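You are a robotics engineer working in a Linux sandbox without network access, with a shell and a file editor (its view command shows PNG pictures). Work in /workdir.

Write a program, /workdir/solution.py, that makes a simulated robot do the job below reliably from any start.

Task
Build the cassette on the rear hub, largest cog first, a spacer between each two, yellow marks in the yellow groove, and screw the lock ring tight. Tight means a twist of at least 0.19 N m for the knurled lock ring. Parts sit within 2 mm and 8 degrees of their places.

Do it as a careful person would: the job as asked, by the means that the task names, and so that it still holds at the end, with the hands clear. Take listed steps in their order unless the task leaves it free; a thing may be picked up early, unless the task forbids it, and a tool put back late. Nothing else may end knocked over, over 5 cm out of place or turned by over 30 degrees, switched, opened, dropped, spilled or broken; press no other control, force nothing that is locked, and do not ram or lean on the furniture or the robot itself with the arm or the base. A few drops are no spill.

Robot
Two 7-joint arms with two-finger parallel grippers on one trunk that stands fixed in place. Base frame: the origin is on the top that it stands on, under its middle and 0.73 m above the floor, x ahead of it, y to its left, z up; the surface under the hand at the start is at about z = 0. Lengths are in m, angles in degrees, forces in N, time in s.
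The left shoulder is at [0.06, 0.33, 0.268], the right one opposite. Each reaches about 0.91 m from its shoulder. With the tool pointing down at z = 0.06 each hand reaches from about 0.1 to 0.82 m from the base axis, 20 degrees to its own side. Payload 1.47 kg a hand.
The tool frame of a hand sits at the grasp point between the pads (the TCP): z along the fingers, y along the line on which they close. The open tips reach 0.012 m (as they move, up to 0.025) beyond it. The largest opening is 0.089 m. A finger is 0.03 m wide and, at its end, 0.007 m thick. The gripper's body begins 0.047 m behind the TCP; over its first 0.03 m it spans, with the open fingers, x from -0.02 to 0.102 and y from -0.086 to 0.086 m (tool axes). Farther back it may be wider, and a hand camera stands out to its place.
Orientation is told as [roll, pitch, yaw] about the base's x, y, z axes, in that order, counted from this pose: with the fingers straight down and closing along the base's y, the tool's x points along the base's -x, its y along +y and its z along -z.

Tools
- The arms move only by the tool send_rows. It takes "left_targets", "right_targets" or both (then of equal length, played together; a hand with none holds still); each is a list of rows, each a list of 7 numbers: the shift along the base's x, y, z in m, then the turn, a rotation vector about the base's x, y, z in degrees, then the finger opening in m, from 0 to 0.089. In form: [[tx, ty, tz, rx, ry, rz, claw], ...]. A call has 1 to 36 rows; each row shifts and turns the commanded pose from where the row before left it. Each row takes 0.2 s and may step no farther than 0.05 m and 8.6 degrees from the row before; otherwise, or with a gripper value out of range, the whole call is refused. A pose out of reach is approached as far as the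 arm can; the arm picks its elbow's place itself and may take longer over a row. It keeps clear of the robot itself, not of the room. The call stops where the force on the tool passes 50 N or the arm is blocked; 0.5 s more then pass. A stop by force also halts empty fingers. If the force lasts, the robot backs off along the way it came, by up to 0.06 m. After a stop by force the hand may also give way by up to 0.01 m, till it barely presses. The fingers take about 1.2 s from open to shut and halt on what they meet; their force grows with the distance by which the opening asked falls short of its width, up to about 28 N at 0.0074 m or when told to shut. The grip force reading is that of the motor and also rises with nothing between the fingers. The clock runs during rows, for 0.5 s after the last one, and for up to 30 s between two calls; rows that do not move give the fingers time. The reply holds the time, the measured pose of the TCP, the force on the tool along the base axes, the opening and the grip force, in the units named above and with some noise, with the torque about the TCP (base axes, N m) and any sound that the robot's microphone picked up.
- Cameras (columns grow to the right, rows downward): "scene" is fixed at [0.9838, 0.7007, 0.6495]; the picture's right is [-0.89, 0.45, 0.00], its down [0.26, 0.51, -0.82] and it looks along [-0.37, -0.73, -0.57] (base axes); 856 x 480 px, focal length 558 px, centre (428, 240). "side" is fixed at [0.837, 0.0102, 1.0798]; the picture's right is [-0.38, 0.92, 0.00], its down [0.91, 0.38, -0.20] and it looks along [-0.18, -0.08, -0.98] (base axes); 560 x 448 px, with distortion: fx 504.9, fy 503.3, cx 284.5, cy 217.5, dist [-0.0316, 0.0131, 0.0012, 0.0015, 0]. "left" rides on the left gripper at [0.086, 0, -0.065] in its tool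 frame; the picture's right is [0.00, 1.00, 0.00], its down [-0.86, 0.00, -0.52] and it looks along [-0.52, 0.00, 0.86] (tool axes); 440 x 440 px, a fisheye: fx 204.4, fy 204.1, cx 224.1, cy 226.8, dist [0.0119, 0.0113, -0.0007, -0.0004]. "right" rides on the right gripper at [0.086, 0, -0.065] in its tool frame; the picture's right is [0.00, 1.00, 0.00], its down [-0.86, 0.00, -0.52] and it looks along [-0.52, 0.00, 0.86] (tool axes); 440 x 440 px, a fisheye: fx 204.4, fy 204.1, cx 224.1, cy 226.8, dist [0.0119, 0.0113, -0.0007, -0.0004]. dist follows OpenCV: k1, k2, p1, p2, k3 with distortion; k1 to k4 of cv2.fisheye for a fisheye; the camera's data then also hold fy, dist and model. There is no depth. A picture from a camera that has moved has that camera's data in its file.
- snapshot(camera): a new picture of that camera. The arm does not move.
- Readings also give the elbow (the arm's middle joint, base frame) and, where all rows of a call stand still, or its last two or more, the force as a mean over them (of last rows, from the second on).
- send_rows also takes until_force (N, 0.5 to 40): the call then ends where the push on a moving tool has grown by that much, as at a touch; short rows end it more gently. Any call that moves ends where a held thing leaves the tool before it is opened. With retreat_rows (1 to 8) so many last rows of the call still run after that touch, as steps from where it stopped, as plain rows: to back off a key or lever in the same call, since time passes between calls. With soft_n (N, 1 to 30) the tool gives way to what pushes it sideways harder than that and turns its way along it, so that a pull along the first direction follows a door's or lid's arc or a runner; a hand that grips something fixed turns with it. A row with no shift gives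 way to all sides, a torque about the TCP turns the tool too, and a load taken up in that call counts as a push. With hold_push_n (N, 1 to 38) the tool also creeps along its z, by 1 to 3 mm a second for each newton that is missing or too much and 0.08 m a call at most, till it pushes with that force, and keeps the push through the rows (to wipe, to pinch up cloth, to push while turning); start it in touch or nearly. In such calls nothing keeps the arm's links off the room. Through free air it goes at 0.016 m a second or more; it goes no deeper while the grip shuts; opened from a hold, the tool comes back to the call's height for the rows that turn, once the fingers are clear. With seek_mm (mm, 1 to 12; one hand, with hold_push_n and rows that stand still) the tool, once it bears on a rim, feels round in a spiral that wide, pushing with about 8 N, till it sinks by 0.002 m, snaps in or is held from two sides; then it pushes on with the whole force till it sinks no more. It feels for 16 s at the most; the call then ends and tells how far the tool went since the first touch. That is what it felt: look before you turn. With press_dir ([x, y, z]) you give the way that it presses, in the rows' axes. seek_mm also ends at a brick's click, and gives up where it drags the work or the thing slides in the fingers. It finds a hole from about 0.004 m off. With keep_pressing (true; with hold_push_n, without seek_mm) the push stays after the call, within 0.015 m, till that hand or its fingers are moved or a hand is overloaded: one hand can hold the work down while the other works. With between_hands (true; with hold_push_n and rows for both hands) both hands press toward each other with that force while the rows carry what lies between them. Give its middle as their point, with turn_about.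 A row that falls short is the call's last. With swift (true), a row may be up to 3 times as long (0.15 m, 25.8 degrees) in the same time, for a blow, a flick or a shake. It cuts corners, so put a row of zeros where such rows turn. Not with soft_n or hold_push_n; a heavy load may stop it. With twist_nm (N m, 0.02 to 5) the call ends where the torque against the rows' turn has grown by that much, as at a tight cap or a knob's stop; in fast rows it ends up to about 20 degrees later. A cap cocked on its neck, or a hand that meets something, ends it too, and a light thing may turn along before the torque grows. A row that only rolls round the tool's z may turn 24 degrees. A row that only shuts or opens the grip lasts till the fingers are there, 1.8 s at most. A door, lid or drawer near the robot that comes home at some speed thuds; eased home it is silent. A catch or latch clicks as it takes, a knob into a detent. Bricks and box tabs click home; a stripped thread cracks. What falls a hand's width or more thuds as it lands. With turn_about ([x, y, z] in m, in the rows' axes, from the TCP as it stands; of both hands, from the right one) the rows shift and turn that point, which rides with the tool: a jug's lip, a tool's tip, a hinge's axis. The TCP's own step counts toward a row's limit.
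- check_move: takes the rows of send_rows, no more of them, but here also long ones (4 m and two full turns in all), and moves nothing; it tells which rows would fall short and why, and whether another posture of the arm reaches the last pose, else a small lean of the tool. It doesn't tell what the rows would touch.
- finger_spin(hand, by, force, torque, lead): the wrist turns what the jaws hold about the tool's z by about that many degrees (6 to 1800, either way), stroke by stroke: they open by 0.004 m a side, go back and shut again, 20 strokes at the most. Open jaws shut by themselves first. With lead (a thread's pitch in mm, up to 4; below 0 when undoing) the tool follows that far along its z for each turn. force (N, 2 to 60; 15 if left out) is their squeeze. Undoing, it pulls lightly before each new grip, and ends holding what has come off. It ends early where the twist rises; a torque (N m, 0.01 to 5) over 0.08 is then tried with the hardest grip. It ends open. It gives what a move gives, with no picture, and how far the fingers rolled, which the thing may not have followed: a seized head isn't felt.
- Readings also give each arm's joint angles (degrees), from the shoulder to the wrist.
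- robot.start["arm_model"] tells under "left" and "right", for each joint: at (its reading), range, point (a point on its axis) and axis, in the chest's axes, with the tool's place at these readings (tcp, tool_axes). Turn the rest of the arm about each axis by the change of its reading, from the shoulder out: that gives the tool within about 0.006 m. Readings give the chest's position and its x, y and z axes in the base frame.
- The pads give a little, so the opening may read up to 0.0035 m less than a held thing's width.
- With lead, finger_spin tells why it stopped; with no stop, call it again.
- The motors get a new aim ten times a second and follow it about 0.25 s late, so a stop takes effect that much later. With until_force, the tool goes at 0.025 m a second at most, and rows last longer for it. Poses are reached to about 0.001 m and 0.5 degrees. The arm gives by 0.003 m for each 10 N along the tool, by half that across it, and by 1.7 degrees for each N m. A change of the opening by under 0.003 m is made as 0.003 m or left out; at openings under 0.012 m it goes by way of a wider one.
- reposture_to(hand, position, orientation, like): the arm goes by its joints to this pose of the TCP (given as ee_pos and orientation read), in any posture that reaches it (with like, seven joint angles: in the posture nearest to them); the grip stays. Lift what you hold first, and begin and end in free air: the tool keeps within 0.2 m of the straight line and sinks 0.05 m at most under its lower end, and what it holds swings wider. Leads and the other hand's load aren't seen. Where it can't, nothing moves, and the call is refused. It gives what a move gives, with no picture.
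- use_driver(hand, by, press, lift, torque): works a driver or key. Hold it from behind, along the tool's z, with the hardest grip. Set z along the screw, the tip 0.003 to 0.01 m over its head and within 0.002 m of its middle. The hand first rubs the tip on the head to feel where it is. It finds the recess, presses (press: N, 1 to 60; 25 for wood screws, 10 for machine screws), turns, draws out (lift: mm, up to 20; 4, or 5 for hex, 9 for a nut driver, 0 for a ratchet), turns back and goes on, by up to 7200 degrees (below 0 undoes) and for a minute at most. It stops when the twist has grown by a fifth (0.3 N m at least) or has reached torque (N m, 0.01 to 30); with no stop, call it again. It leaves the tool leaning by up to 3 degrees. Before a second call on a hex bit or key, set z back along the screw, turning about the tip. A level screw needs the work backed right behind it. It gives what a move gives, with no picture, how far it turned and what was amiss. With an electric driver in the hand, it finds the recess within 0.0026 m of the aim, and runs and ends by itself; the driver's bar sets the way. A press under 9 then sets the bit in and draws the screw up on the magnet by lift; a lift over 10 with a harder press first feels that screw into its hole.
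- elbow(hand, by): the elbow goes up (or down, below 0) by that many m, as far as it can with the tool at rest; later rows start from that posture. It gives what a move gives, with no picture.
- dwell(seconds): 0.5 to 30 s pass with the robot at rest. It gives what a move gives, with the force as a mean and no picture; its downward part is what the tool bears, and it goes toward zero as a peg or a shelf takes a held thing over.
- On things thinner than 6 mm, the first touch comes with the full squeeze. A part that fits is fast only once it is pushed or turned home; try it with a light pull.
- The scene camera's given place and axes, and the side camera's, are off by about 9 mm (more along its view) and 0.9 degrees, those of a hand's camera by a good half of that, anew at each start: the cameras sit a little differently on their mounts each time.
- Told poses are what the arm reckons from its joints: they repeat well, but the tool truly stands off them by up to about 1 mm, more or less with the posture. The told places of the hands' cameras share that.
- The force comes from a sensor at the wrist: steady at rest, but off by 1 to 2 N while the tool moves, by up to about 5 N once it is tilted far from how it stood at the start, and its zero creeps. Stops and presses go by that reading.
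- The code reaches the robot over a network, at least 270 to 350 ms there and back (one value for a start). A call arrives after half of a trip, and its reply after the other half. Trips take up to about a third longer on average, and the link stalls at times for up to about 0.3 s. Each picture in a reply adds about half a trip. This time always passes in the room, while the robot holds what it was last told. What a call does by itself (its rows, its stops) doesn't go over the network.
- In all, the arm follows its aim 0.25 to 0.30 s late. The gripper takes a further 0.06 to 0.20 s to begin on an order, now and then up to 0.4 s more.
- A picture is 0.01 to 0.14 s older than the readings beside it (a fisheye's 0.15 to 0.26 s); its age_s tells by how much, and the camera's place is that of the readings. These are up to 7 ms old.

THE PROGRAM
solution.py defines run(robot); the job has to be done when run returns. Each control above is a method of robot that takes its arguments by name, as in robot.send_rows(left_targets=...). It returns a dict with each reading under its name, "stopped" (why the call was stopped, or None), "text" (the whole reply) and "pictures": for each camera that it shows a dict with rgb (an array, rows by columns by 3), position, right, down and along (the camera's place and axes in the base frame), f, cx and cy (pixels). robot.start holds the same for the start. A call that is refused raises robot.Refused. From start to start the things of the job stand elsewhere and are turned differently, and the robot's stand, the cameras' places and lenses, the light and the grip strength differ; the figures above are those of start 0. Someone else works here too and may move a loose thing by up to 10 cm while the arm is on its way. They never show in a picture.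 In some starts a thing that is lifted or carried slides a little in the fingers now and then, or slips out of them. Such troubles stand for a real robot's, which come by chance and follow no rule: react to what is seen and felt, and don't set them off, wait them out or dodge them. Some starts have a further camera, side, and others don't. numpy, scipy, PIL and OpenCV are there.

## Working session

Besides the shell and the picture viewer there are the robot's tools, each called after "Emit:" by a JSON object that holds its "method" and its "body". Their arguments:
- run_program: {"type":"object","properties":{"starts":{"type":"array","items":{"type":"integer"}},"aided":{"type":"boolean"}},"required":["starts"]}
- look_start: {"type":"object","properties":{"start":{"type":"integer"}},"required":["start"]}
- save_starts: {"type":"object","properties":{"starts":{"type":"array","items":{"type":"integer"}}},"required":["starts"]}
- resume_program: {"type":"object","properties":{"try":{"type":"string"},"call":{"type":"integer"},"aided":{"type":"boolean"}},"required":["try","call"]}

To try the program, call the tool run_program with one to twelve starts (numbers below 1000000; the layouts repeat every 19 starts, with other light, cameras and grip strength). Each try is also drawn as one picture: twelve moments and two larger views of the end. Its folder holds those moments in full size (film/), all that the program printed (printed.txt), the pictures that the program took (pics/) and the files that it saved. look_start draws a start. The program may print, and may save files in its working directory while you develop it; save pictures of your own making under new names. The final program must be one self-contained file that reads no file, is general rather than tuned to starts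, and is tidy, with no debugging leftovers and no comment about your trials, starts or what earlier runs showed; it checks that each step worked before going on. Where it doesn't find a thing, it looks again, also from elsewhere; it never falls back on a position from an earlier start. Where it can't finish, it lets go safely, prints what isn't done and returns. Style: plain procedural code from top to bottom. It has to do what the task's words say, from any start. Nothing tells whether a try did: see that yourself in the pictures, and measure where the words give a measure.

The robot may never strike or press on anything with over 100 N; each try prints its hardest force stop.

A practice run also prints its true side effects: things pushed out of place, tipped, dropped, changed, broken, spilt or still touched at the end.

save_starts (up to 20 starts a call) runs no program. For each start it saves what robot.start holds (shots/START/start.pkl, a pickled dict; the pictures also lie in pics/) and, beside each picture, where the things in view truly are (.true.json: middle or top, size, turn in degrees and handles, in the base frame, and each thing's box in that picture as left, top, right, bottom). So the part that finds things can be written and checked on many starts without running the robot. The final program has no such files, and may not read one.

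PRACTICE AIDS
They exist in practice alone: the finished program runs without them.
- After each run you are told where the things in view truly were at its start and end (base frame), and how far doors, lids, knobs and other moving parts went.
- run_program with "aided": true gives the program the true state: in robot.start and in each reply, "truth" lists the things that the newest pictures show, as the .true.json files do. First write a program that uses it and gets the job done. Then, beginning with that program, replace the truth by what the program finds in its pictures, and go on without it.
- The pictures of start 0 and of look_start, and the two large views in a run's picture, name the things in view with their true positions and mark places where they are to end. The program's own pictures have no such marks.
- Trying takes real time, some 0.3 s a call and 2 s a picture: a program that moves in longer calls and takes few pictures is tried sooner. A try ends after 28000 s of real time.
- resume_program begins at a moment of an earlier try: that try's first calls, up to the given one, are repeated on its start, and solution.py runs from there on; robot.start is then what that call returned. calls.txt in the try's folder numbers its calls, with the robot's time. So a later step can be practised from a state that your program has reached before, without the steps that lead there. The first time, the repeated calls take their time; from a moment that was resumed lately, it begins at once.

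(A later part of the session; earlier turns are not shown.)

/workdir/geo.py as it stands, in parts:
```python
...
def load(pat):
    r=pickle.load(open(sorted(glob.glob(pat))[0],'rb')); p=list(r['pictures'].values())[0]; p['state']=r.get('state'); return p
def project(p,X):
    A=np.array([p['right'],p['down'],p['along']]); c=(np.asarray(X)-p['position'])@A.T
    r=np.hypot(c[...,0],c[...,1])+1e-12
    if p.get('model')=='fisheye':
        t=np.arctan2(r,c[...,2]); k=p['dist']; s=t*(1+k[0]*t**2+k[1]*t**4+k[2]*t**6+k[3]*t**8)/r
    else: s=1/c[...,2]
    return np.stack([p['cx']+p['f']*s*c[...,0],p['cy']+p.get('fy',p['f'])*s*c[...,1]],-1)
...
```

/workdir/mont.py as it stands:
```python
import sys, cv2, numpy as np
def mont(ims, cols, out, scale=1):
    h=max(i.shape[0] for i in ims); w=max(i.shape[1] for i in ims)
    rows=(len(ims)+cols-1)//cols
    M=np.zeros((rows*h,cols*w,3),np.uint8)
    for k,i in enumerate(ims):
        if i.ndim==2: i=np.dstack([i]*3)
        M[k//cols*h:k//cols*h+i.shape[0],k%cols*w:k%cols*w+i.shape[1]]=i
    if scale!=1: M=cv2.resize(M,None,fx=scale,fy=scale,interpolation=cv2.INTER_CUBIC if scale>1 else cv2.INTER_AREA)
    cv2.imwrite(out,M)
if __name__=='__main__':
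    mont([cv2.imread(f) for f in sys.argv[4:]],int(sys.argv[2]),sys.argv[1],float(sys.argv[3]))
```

```bash
cd /workdir; ls -lt --time-style=full-iso runs | head; cut -c1-260 runs/*_start7/printed.txt
```

```text
total 60
drwxr-xr-x 4 agent agent 4096 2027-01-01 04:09:39.945307641 +0000 009_start10
drwxr-xr-x 4 agent agent 4096 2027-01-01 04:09:39.897307639 +0000 009_start13
drwxr-xr-x 4 agent agent 4096 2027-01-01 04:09:37.705307547 +0000 009_start9
drwxr-xr-x 4 agent agent 4096 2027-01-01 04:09:33.473307368 +0000 009_start4
drwxr-xr-x 4 agent agent 4096 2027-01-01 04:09:18.933306755 +0000 009_start7
drwxr-xr-x 4 agent agent 4096 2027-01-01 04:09:04.453306144 +0000 009_start18
drwxr-xr-x 4 agent agent 4096 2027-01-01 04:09:04.173306132 +0000 009_start5
drwxr-xr-x 4 agent agent 4096 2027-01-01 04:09:03.069306086 +0000 009_start0
drwxr-xr-x 4 agent agent 4096 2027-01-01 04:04:11.713293797 +0000 008_start0
6.182350397109985 ee_pos=[0.5801, 0.25, 0.2798] orientation=[0.1, 0.0, 179.9] force=[-0.1, 0.1, -0.1] torque=[-0.01, -0.02, 0.0] gripper_width=0.0888 finger_force=0.1 joint angles=[-22.9, 11.3, 35.1, 96.8, -6.6, 74.0, 13.4] t=5.8 stop=None
14.809125423431396 ee_pos=[0.5797, -0.2496, 0.2798] orientation=[-0.2, 0.1, 179.8] force=[-0.3, -0.3, 0.1] torque=[0.04, -0.01, 0.0] gripper_width=0.0888 finger_force=0.1 joint angles=[-23.3, 11.1, 35.4, 97.0, -6.6, 73.8, 13.7] t=11.5 stop=None
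22.5891010761261 ee_pos=[0.354, -0.0156, 0.2402] orientation=[0.0, 0.0, 179.8] force=[0.0, 0.3, -0.1] torque=[-0.04, 0.0, 0.0] gripper_width=0.0888 finger_force=0.1 joint angles=[-4.9, -5.8, 52.8, 118.7, 5.0, 64.8, 45.5] t=14.6 stop=None
40.8170371055603 ee_pos=[0.5799, 0.2504, 0.2004] orientation=[0.5, -0.1, -179.8] force=[0.0, -0.2, -0.4] torque=[0.01, -0.01, 0.0] gripper_width=0.0888 finger_force=0.1 joint angles=[-29.5, 15.7, 41.9, 106.5, -11.2, 62.2, 16.8] t=26.5 stop=None
44.22703766822815 ee_pos=[0.3537, -0.0143, 0.2404] orientation=[-0.1, 0.0, -180.0] force=[0.0, 0.0, -0.1] torque=[0.01, 0.01, 0.01] gripper_width=0.0888 finger_force=0.1 joint angles=[-9.4, -13.2, 52.6, 123.1, 11.6, 65.4, 37.6] t=29.6 stop=None
61.01312565803528 ee_pos=[0.58, -0.2497, 0.2001] orientation=[0.4, -0.1, 180.0] force=[-0.3, 0.4, 0.3] torque=[-0.05, -0.03, 0.0] gripper_width=0.0888 finger_force=0.0 joint angles=[-27.9, 15.6, 40.6, 106.2, -11.8, 62.5, 17.2] t=42.0 stop=None
68.67377209663391 ee_pos=[0.367, -0.3382, 0.1707] orientation=[-0.2, -0.3, -92.9] force=[0.0, 0.2, 0.3] torque=[-0.03, 0.01, 0.0] gripper_width=0.0888 finger_force=0.0 joint angles=[-42.3, -36.1, 38.9, 152.3, 24.9, 60.0, -109.4] t=47.6 stop=None
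move err right 0.0022 0.0 ee_pos=[0.484, -0.3441, 0.1692] orientation=[-0.2, -0.3, -92.9] force=[0.6, -0.1, 0.0] torque=[0.02, 0.09, 0.01] gripper_width=0.0888 finger_force=0.1 joint angles=[-53.5, -6.8, 50.8, 131.8, 6.2, 52.9, -93.8] t=50.4 stop=None ["right 
72.8910346031189 ee_pos=[0.484, -0.3441, 0.1692] orientation=[-0.2, -0.3, -92.9] force=[0.6, -0.1, 0.0] torque=[0.02, 0.09, 0.01] gripper_width=0.0888 finger_force=0.1 joint angles=[-53.5, -6.8, 50.8, 131.8, 6.2, 52.9, -93.8] t=50.4 stop=None
76.44076418876648 ee_pos=[0.6066, -0.3518, 0.1703] orientation=[-0.4, -0.3, -92.9] force=[0.2, 0.9, 0.2] torque=[-0.12, 0.01, 0.01] gripper_width=0.0888 finger_force=0.1 joint angles=[-44.3, 25.6, 49.0, 102.8, -21.9, 62.0, -74.5] t=52.4 stop=None
81.07044982910156 ee_pos=[0.6853, -0.355, 0.1703] orientation=[-0.2, -0.3, -92.9] force=[-0.2, 0.1, 0.0] torque=[-0.01, -0.02, 0.0] gripper_width=0.0888 finger_force=0.1 joint angles=[-31.4, 40.8, 42.5, 78.9, -28.1, 71.2, -73.8] t=55.0 stop=None
89.57875609397888 60.1
```

```bash
cd /workdir && ls && ls runs && cat lib0.py lib1.py t.py
```

```text
crop.py
geo.py
ikx.py
lib0.py
lib1.py
mont.py
pics
runs
shots
show.py
solution.py
start0
t.py
v
002_start0
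003_start0
004_start0
005_start0
006_start0
007_start0
008_start0
009_start0
009_start10
009_start13
009_start18
009_start4
009_start5
009_start7
009_start9
import numpy as np, cv2, pickle, time
from scipy.spatial.transform import Rotation as Rot
R0=np.diag([-1.,1,-1])
S={}
def rz(a): return Rot.from_euler('z',a,degrees=True).as_matrix()
def ry(a): return Rot.from_euler('y',a,degrees=True).as_matrix()
def rx(a): return Rot.from_euler('x',a,degrees=True).as_matrix()
def ori(o): return Rot.from_euler('xyz',o,degrees=True).as_matrix()@R0
def unori(R): return Rot.from_matrix(R@R0).as_euler('xyz',degrees=True)
def init(robot):
    S['robot']=robot; S['r']=robot.start; S['n']=0
    S['grip']={h:min(0.089,max(0,robot.start[h+'_gripper_width'])) for h in ('left','right')}
def pose(h,r=None):
    r=r or S['r']; return np.array(r[h+'_ee_pos']),ori(r[h+'_orientation'])
def send(h,rows,**k):
    r=S['robot'].send_rows(**{h+'_targets':[[float(x) for x in w] for w in rows]},**k); S['r']=r; return r
def move(h,p=None,R=None,g=None,step=0.04,ang=8,**k):
    p0,Ra=pose(h)
    p=p0 if p is None else np.array(p,float); R=Ra if R is None else R
    if g is not None: S['grip'][h]=g
    d=p-p0; w=Rot.from_matrix(R@Ra.T).as_rotvec(degrees=True)
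    n=int(max(1,np.ceil(np.linalg.norm(d)/step),np.ceil(np.linalg.norm(w)/ang)))
    rows=[list(d/n)+list(w/n)+[S['grip'][h]]]*n
    while rows:
        r=send(h,rows[:36],**k); rows=rows[36:]
        if r['stopped']: print('STOP',r['stopped']); break
    e=np.linalg.norm(pose(h)[0]-p); ea=np.linalg.norm(Rot.from_matrix(R@pose(h)[1].T).as_rotvec(degrees=True))
    if e>0.002 or ea>1: print('move err',h,round(e,4),round(ea,1), r['text'][:300])
    return r
def snap(c,tag=''):
    r=S['robot'].snapshot(camera=c); r['state']={k:v for k,v in S['r'].items() if k not in ('pictures','state')}
    S['n']+=1
    pickle.dump(r,open('s%03d_%s_%s.pkl'%(S['n'],c,tag),'wb'))
    return r['pictures'][c]
def truth(name,r=None):
    return [t for t in (r or S['robot'].start)['truth'] if name in t['name']]
CAMP=np.array([0.086,0,-0.065]); CAMA=np.array([-0.517,0,0.856])
def lookat(h,pt,R,dist,**k):
    cam=np.array(pt)-R@CAMA*dist
    return move(h,cam-R@CAMP,R,**k)
from scipy.optimize import least_squares
def fk(h,q,model=None):
    m=(model or S['robot'].start['arm_model'])[h]
    R=np.eye(3); t=np.zeros(3); pts=[]; axs=[]
    for a,p,q0,qi in zip(m['axis'],m['point'],m['at'],q):
        a=np.array(a); a=a/np.linalg.norm(a); p=np.array(p)
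        pts.append(R@p+t+[0,0,0.268]); axs.append(R@a)
        Ri=Rot.from_rotvec(a*np.radians(qi-q0)).as_matrix()
        t=R@(p-Ri@p)+t; R=R@Ri
    return R@np.array(m['tcp'])+t+[0,0,0.268],R@np.array(m['tool_axes']).T,np.array(pts),np.array(axs)
def brief(r,h):
    return ' '.join(f"{k}={r[h+'_'+k]}" for k in ('ee_pos','orientation','force','torque','gripper_width','finger_force','joint angles'))+f" t={r['clock']} stop={r['stopped']}"
def still(h,n=3,g=None,**k):
    if g is not None: S['grip'][h]=g
    return send(h,[[0]*6+[S['grip'][h]]]*n,**k)
def tip(w): return float(np.interp(w,[0,0.02,0.04,0.05,0.06,0.07,0.089],[0.0247,0.0253,0.0243,0.0232,0.0213,0.0188,0.0125]))
def repost(h,p,o,like):
    r=S['robot'].reposture_to(hand=h,position=list(map(float,p)),orientation=list(map(float,o)),like=like); S['r']=r; return r
def fine(h,p,R=None,tol=0.0002,tries=4,log=False):
    for i in range(tries):
        p0,Ra=pose(h); d=np.array(p)-p0
        w=np.zeros(3) if R is None else Rot.from_matrix(R@Ra.T).as_rotvec(degrees=True)
        if log: print('   fine',(d*1000).round(1),w.round(1))
        if np.linalg.norm(d[:2])<tol: break
        k=np.array([0.002,0.002,0.002])
        send(h,[list(d+k)+list(w)+[S['grip'][h]],[0]*6+[S['grip'][h]],list(-k)+[0,0,0,S['grip'][h]],[0]*6+[S['grip'][h]]])
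def probe(h,dz,f=3,step=0.001):
    n=int(round(dz/step))
    return send(h,[[0,0,-step,0,0,0,S['grip'][h]]]*n,until_force=f)
def short(r,h): return f"p={r[h+'_ee_pos']} o={r[h+'_orientation']} f={r[h+'_force']} t={r[h+'_torque']} w={r[h+'_gripper_width']} ff={r[h+'_finger_force']} {'STOP' if r['stopped'] else ''}"
def unit(a): return np.array([np.cos(np.radians(a)),np.sin(np.radians(a)),0.])
UP=np.array([0,0,1.])
def frame(x,z): return np.array([x,np.cross(z,x),z]).T
def down(a): return frame(unit(a),-UP)     # camera towards a
def split(h,R):
    z=R[:,2]; ax=np.cross(-UP,z); s=np.linalg.norm(ax)
    sw=ax/s*np.arctan2(s,-z[2]) if s>1e-9 else np.zeros(3)
    x=Rot.from_rotvec(-sw).apply(R[:,0]); a=np.degrees(np.arctan2(x[1],x[0]))
    lo=S['lo'][h]
    return np.r_[sw,(a-lo)%360+lo]
def join(v): return Rot.from_rotvec(v[:3]).as_matrix()@down(v[3])
def go(h,p=None,R=None,g=None,step=0.035,ang=7.5,about=None,**k):
    p0,Ra=pose(h)
    p=p0 if p is None else np.array(p,float); R=Ra if R is None else R
    if g is not None: S['grip'][h]=g
    a,b=split(h,Ra),split(h,R)
    n=int(max(1,np.ceil(np.linalg.norm(p-p0)/step),np.ceil((np.degrees(np.linalg.norm(b[:3]-a[:3]))+abs(b[3]-a[3]))/ang)))
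    Rs=[join(a+(b-a)*i/n) for i in range(n+1)]
    rows=[list((p-p0)/n)+list(Rot.from_matrix(Rs[i+1]@Rs[i].T).as_rotvec(degrees=True))+[S['grip'][h]] for i in range(n)]
    while rows:
        r=send(h,rows[:36],**k); rows=rows[36:]
        if r['stopped']: print('STOP',r['stopped']); break
    e=np.linalg.norm(pose(h)[0]-p); ea=np.linalg.norm(Rot.from_matrix(R@pose(h)[1].T).as_rotvec(degrees=True))
    if e>0.002 or ea>1: print('move err',h,round(e,4),round(ea,1), brief(r,h), [l for l in r['text'].split('\n') if not l.startswith(('left_','right_','chest','clock'))])
    return r
S['lo']={'left':-135,'right':-180}
def extra(r): return [l for l in r['text'].split('\n') if not l.startswith(('left_','right_','chest','clock','left joints','right joints'))]
def spin(h,a):
    v=split(h,pose(h)[1]); d=a-v[3]; n=int(np.ceil(abs(d)/23)); z=pose(h)[1][:,2]
    return send(h,[[0,0,0]+list(-z*d/n)+[S['grip'][h]]]*n)
def run(robot):
    init(robot); t0=time.time()
    T={t['name']:t for t in robot.start['truth']}
    pickle.dump({k:v for k,v in robot.start.items()},open('start.pkl','wb'))
    hub=np.array(T['rear hub']['centre']); hub[2]=0
    for h,s in (('left',1),('right',-1)):
        go(h,pose(h)[0]*[1,1,0]+[0.03,0,0.37],step=0.048)
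        r=repost(h,[0.58,0.25*s,0.28],[0,0,180*s],[-25,25,40,90,0,60,10]); print(time.time()-t0,brief(r,h)); snap(h,'survey')
    for h,s in (('left',1),('right',-1)):
        r=go(h,hub+[-0.07,0,0.24],down(0),step=0.048); snap(h,'cal'); print(time.time()-t0,brief(r,h))
        r=go(h,hub+[0,0,0.17],down(0),step=0.048); snap(h,'cal')
        spin(h,90); snap(h,'cal')
        spin(h,-90); snap(h,'cal')
        spin(h,0); r=go(h,[0.58,0.25*s,0.2],step=0.048); snap(h,'tray'); print(time.time()-t0,brief(r,h))
    c=np.array(T['eighteen tooth cog']['centre']); a=T['eighteen tooth cog']['yaw']+90
    spin('right',a+90)
    for k in (-0.12,0.0,0.12,0.2):
        r=go('right',c*[1,1,0]+unit(a)*k-unit(a+90)*0.04+UP*0.17,step=0.048); snap('right','rack');  print(time.time()-t0,brief(r,'right'))
    sp=np.array([t['centre'] for t in robot.start['truth'] if 'spacer' in t['name']])
    m=sp.mean(0)
    go('left',m+[-0.06,0,0.10],step=0.048); snap('left','sp')
    go('left',sp[0]+[0,0,0.05],step=0.048,g=0.056); snap('left','sp')
    print(time.time()-t0,S['r']['clock'])
```

```bash
cd /workdir && cat geo.py show.py crop.py && ls runs/009_start9 && cat runs/009_start9/printed.txt | head -80
```

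```text
import numpy as np, cv2, pickle, glob
def load(pat):
    r=pickle.load(open(sorted(glob.glob(pat))[0],'rb')); p=list(r['pictures'].values())[0]; p['state']=r.get('state'); return p
def project(p,X):
    A=np.array([p['right'],p['down'],p['along']]); c=(np.asarray(X)-p['position'])@A.T
    r=np.hypot(c[...,0],c[...,1])+1e-12
    if p.get('model')=='fisheye':
        t=np.arctan2(r,c[...,2]); k=p['dist']; s=t*(1+k[0]*t**2+k[1]*t**4+k[2]*t**6+k[3]*t**8)/r
    else: s=1/c[...,2]
    return np.stack([p['cx']+p['f']*s*c[...,0],p['cy']+p.get('fy',p['f'])*s*c[...,1]],-1)
def rect(p,o,u,v,half,res,gam=1):
    g=np.arange(-half,half+res/2,res); U,V=np.meshgrid(g,g)
    uv=project(p,np.array(o)+U[...,None]*np.array(u)+V[...,None]*np.array(v)).astype(np.float32)
    im=cv2.remap(p['rgb'],uv[...,0],uv[...,1],cv2.INTER_CUBIC)
    return ((im[:,:,::-1]/255.)**gam*255).astype(np.uint8)
def grid(im,res,step=0.005):
    im=im.copy(); n=im.shape[0]; c=n//2
    for k in range(-30,31):
        x=int(round(c+k*step/res))
        if 0<=x<n:
            im[:8 if k else 20,x]=(0,0,255); im[x,:8 if k else 20]=(0,0,255); im[::10,x]=(0,0,255); im[x,::10]=(0,0,255)
    return im
import sys,pickle,glob,cv2
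from mont import mont
fs=sorted(sum([glob.glob(a) for a in sys.argv[4:]],[]))
ims=[]
for f in fs:
    r=pickle.load(open(f,'rb'))
    for c,p in r['pictures'].items():
        im=p['rgb'][:,:,::-1].copy(); cv2.putText(im,f.split('/')[-1][:-4],(2,12),0,0.4,(0,255,0),1); ims.append(im)
mont(ims,int(sys.argv[2]),sys.argv[1],float(sys.argv[3]))
import sys,pickle,glob,cv2,numpy as np
from mont import mont
out,cols,x,y,w,sz,gam=sys.argv[1],int(sys.argv[2]),int(sys.argv[3]),int(sys.argv[4]),int(sys.argv[5]),int(sys.argv[6]),float(sys.argv[7])
fs=sum([sorted(glob.glob(a)) for a in sys.argv[8:]],[])
ims=[]
for f in fs:
    r=pickle.load(open(f,'rb'))
    for c,p in r['pictures'].items():
        im=((p['rgb'][:,:,::-1]/255.)**gam*255).astype(np.uint8)
        im=cv2.resize(cv2.getRectSubPix(im,(2*w,2*w),(x-.5,y-.5)),(sz,sz),interpolation=cv2.INTER_CUBIC); cv2.putText(im,f.split('/')[-1][:-4],(2,14),0,0.5,(0,255,0),1); ims.append(im)
mont(ims,cols,out)
calls.txt
film
film.png
pics
printed.txt
s001_left_survey.pkl
s002_right_survey.pkl
s003_left_cal.pkl
s004_left_cal.pkl
s005_left_cal.pkl
s006_left_cal.pkl
s007_left_tray.pkl
s008_right_cal.pkl
s009_right_cal.pkl
s010_right_cal.pkl
s011_right_cal.pkl
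s012_right_tray.pkl
s013_right_rack.pkl
s014_right_rack.pkl
s015_right_rack.pkl
s016_right_rack.pkl
s017_left_sp.pkl
s018_left_sp.pkl
solution.py
start.pkl
5.314712285995483 ee_pos=[0.5801, 0.2506, 0.2798] orientation=[0.2, 0.2, 179.9] force=[-0.3, 0.0, -0.1] torque=[0.0, -0.04, -0.01] gripper_width=0.0887 finger_force=0.1 joint angles=[-22.9, 11.0, 34.9, 97.1, -6.4, 73.7, 13.2] t=5.3 stop=None
11.36408257484436 ee_pos=[0.5802, -0.2499, 0.2803] orientation=[0.1, 0.2, -180.0] force=[0.1, 0.2, -0.2] torque=[-0.04, 0.01, 0.0] gripper_width=0.0887 finger_force=0.0 joint angles=[-22.3, 11.1, 34.4, 96.9, -6.7, 73.8, 13.5] t=11.5 stop=None
16.923890829086304 ee_pos=[0.528, 0.0824, 0.2403] orientation=[-0.4, -0.1, -179.8] force=[-0.3, 0.0, 0.0] torque=[0.0, -0.04, 0.01] gripper_width=0.0887 finger_force=0.0 joint angles=[-7.8, 14.1, 39.9, 100.9, -10.0, 68.7, 35.1] t=13.8 stop=None
34.587451219558716 ee_pos=[0.5804, 0.2505, 0.1999] orientation=[1.3, 0.0, -179.9] force=[-0.2, -0.2, 0.2] torque=[0.03, -0.02, 0.0] gripper_width=0.0887 finger_force=0.1 joint angles=[-24.1, 14.4, 35.4, 106.7, -8.0, 61.5, 14.3] t=26.9 stop=None
39.9141583442688 ee_pos=[0.5278, 0.0827, 0.2409] orientation=[-0.2, -0.3, -180.0] force=[-0.1, 0.2, -0.5] torque=[-0.02, -0.02, 0.0] gripper_width=0.0887 finger_force=0.0 joint angles=[16.1, 36.4, 38.6, 71.4, -21.8, 79.5, 53.0] t=30.7 stop=None
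move err right 0.0174 5.4 ee_pos=[0.5893, 0.0943, 0.18] orientation=[-2.4, 2.6, -176.0] force=[-22.2, -3.8, 12.5] torque=[1.29, -1.52, 1.88] gripper_width=0.0887 finger_force=0.3 joint angles=[18.6, 47.5, 35.2, 63.2, -26.2, 73.0, 46.5] t=32.9 stop=None ["right joints allow a turn about the tool's z of: [140.0, -230.0]"]
61.25792479515076 ee_pos=[0.5804, -0.2483, 0.1994] orientation=[0.5, 4.2, -179.8] force=[0.3, 0.3, -0.3] torque=[-0.05, 0.05, 0.0] gripper_width=0.0887 finger_force=0.1 joint angles=[-24.9, 11.5, 36.5, 111.2, -9.8, 55.8, 15.8] t=43.8 stop=None
67.62673282623291 ee_pos=[0.4707, -0.2576, 0.1703] orientation=[4.3, -0.3, -94.0] force=[0.5, 0.6, -0.3] torque=[-0.08, 0.07, -0.01] gripper_width=0.0887 finger_force=0.0 joint angles=[-37.1, -12.5, 46.6, 137.2, 10.6, 47.8, -83.8] t=48.5 stop=None
71.83067631721497 ee_pos=[0.5908, -0.2661, 0.1693] orientation=[4.1, -0.3, -94.0] force=[0.2, 0.3, -0.4] torque=[-0.05, 0.03, 0.0] gripper_width=0.0887 finger_force=0.0 joint angles=[-36.9, 18.5, 48.1, 111.4, -18.7, 53.4, -65.9] t=50.8 stop=None
75.18871521949768 ee_pos=[0.7097, -0.2736, 0.1713] orientation=[4.0, -0.3, -93.9] force=[0.3, 0.2, -0.1] torque=[-0.04, 0.03, 0.0] gripper_width=0.0887 finger_force=0.0 joint angles=[-20.9, 41.9, 39.1, 76.1, -28.4, 67.4, -65.9] t=52.8 stop=None
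move err right 0.0041 0.8 ee_pos=[0.7868, -0.277, 0.1704] orientation=[4.7, 0.0, -93.8] force=[0.5, 1.5, 0.8] torque=[-0.15, 0.07, -0.01] gripper_width=0.0887 finger_force=0.0 joint angles=[9.1, 67.7, -23.3, 23.5, 21.2, 85.8, -86.2] t=56.2 stop=None ["right joints allow a turn about the tool's z of: [0.0, 0.0]"]
79.79999136924744 ee_pos=[0.7868, -0.277, 0.1704] orientation=[4.7, 0.0, -93.8] force=[0.5, 1.5, 0.8] torque=[-0.15, 0.07, -0.01] gripper_width=0.0887 finger_force=0.0 joint angles=[9.1, 67.7, -23.3, 23.5, 21.2, 85.8, -86.2] t=56.2 stop=None
86.07278490066528 60.5
```

View /workdir/runs/009_start9/film.png

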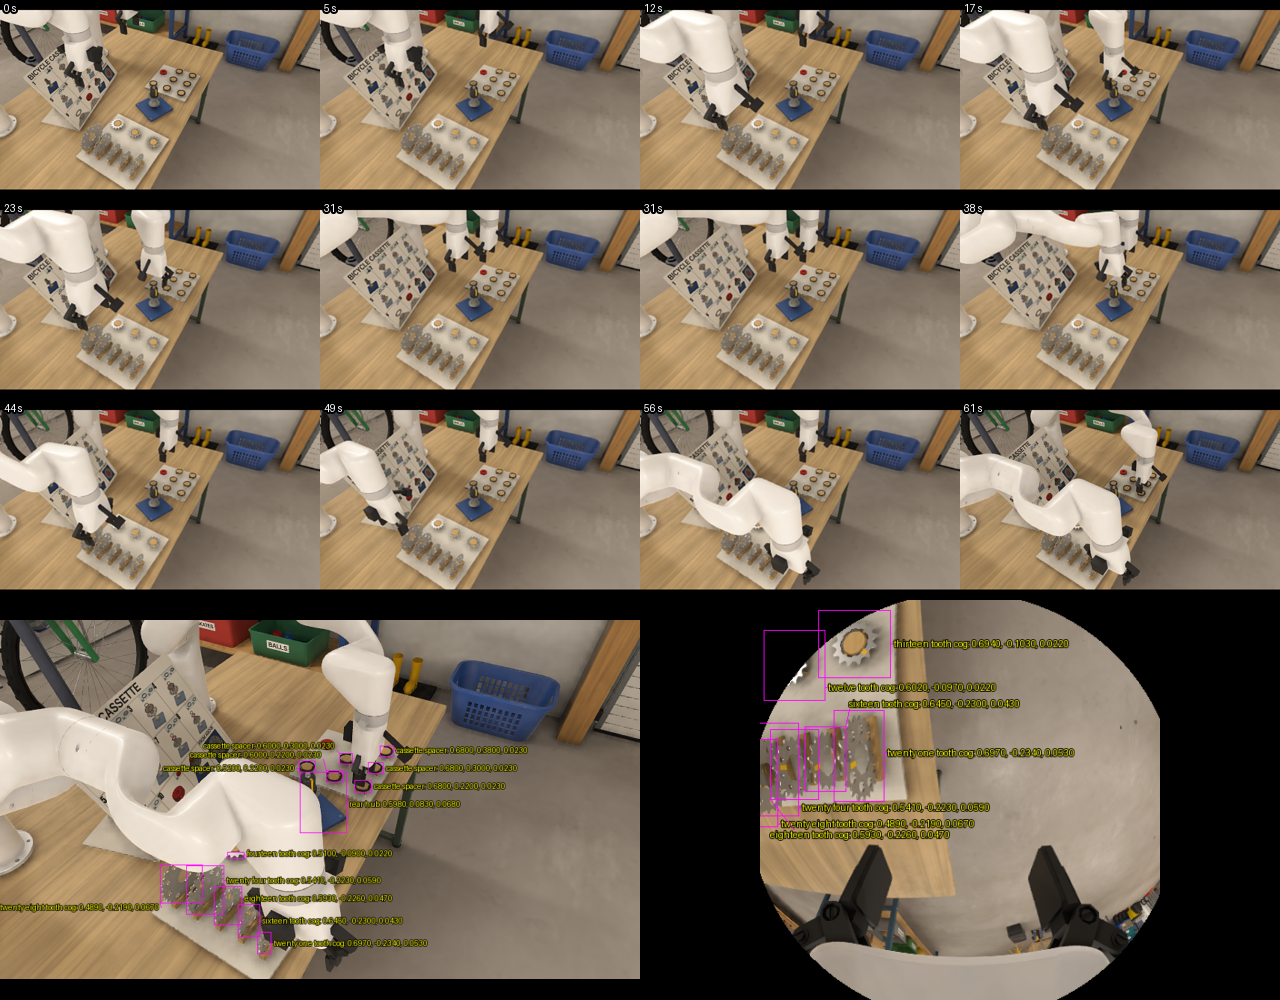

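```bash
cd /workdir && python3 show.py v/a.png 5 0.8 'runs/009_start9/s*.pkl' && ls runs/009_start9/film
```

```text
00_0s.png
01_5s.png
02_12s.png
03_17s.png
04_23s.png
05_31s.png
06_31s.png
07_38s.png
08_44s.png
09_49s.png
10_56s.png
11_61s.png
```

View /workdir/v/a.png

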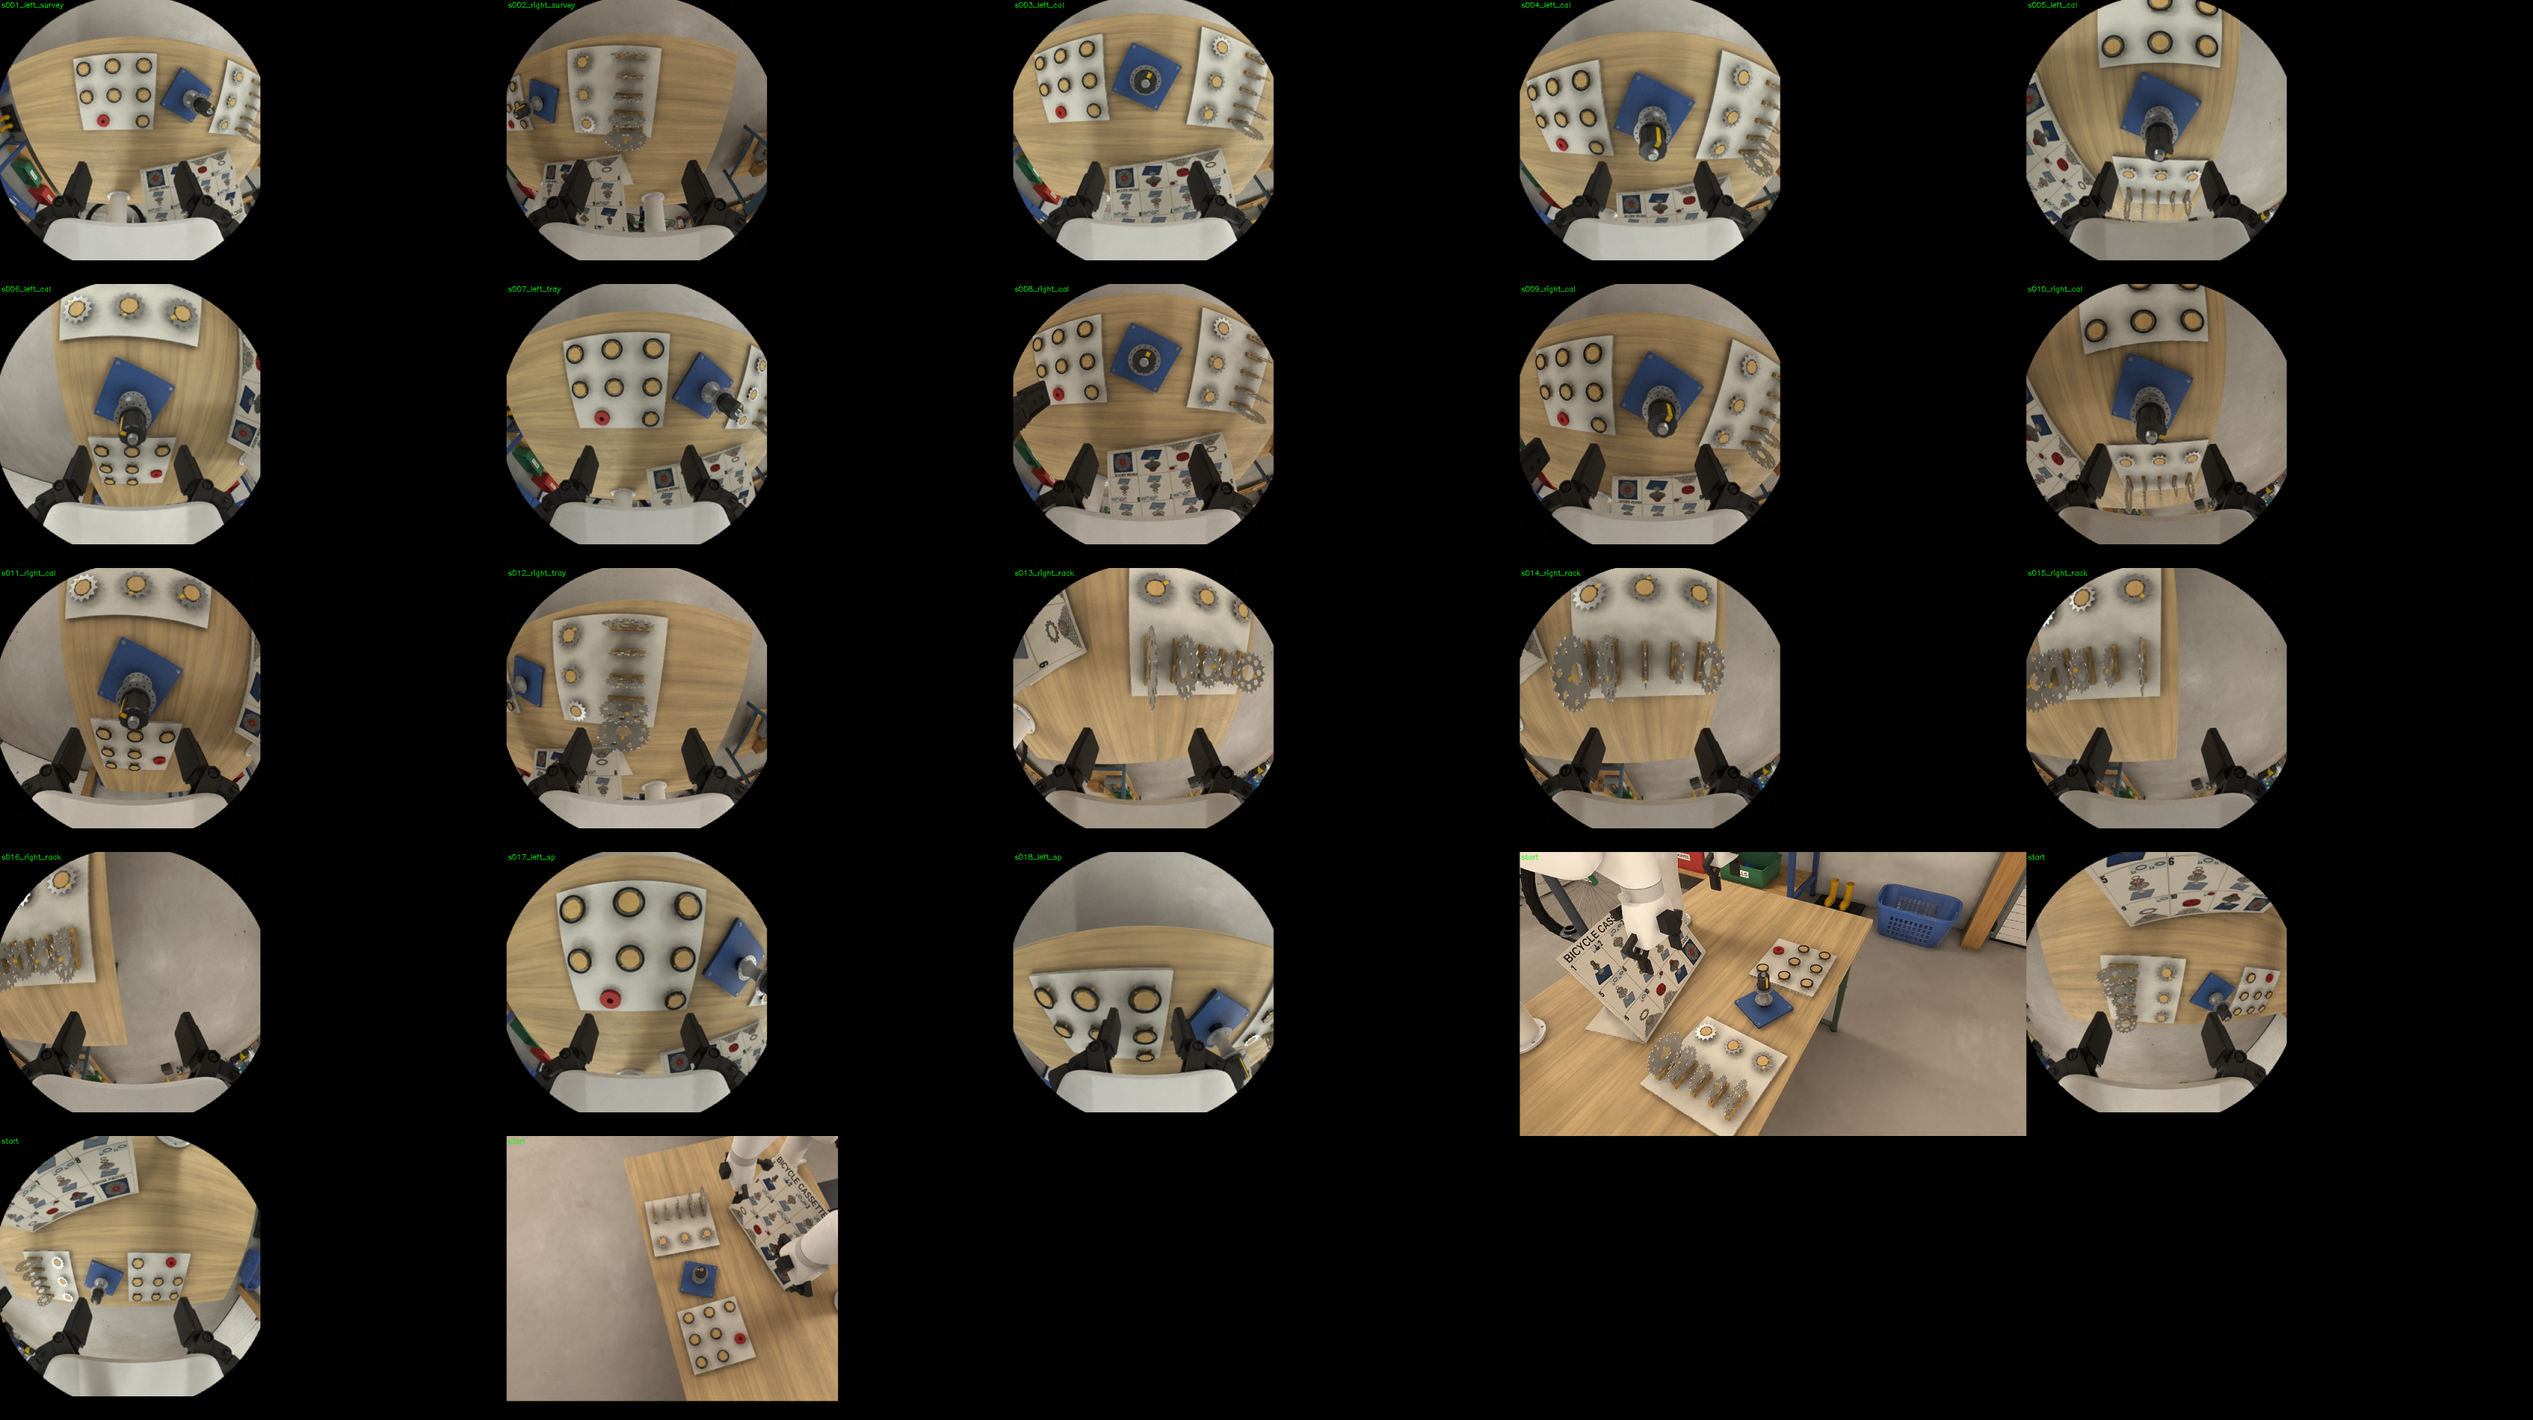

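```bash
cd /workdir && cat > tmp.py <<'E'
import glob,pickle,numpy as np,cv2
from geo import *
from mont import mont
ims=[]
for s in (0,4,5,7,10,13):
    d=f'runs/009_start{s}/'
    st=pickle.load(open(d+'start.pkl','rb'))
    hub=[t for t in st['truth'] if t['name']=='rear hub'][0]
    c=np.array(hub['centre'])
    for k in ('s003','s004'):
        p=load(d+k+'*')
        uv=project(p,[c[0],c[1],0.07])
        im=cv2.getRectSubPix(p['rgb'][:,:,::-1].copy(),(170,170),tuple(map(float,uv)))
        ims.append(cv2.resize(im,(510,510),interpolation=cv2.INTER_CUBIC))
print({k:v for k,v in p.items() if k not in('rgb','state')})
mont(ims,4,'v/a.png')
E
python3 tmp.py
```

```text
{'position': array([0.6394, 0.0259, 0.2344]), 'right': array([ 7.e-04, -1.e+00,  8.e-04]), 'down': array([-8.563e-01, -2.000e-04,  5.164e-01]), 'along': array([-0.5164, -0.001 , -0.8563]), 'f': 204.4, 'cx': 224.1, 'cy': 226.8, 'fy': 204.1, 'dist': array([ 0.0119,  0.0113, -0.0007, -0.0004]), 'model': 'fisheye', 'age_s': 0.189}
```

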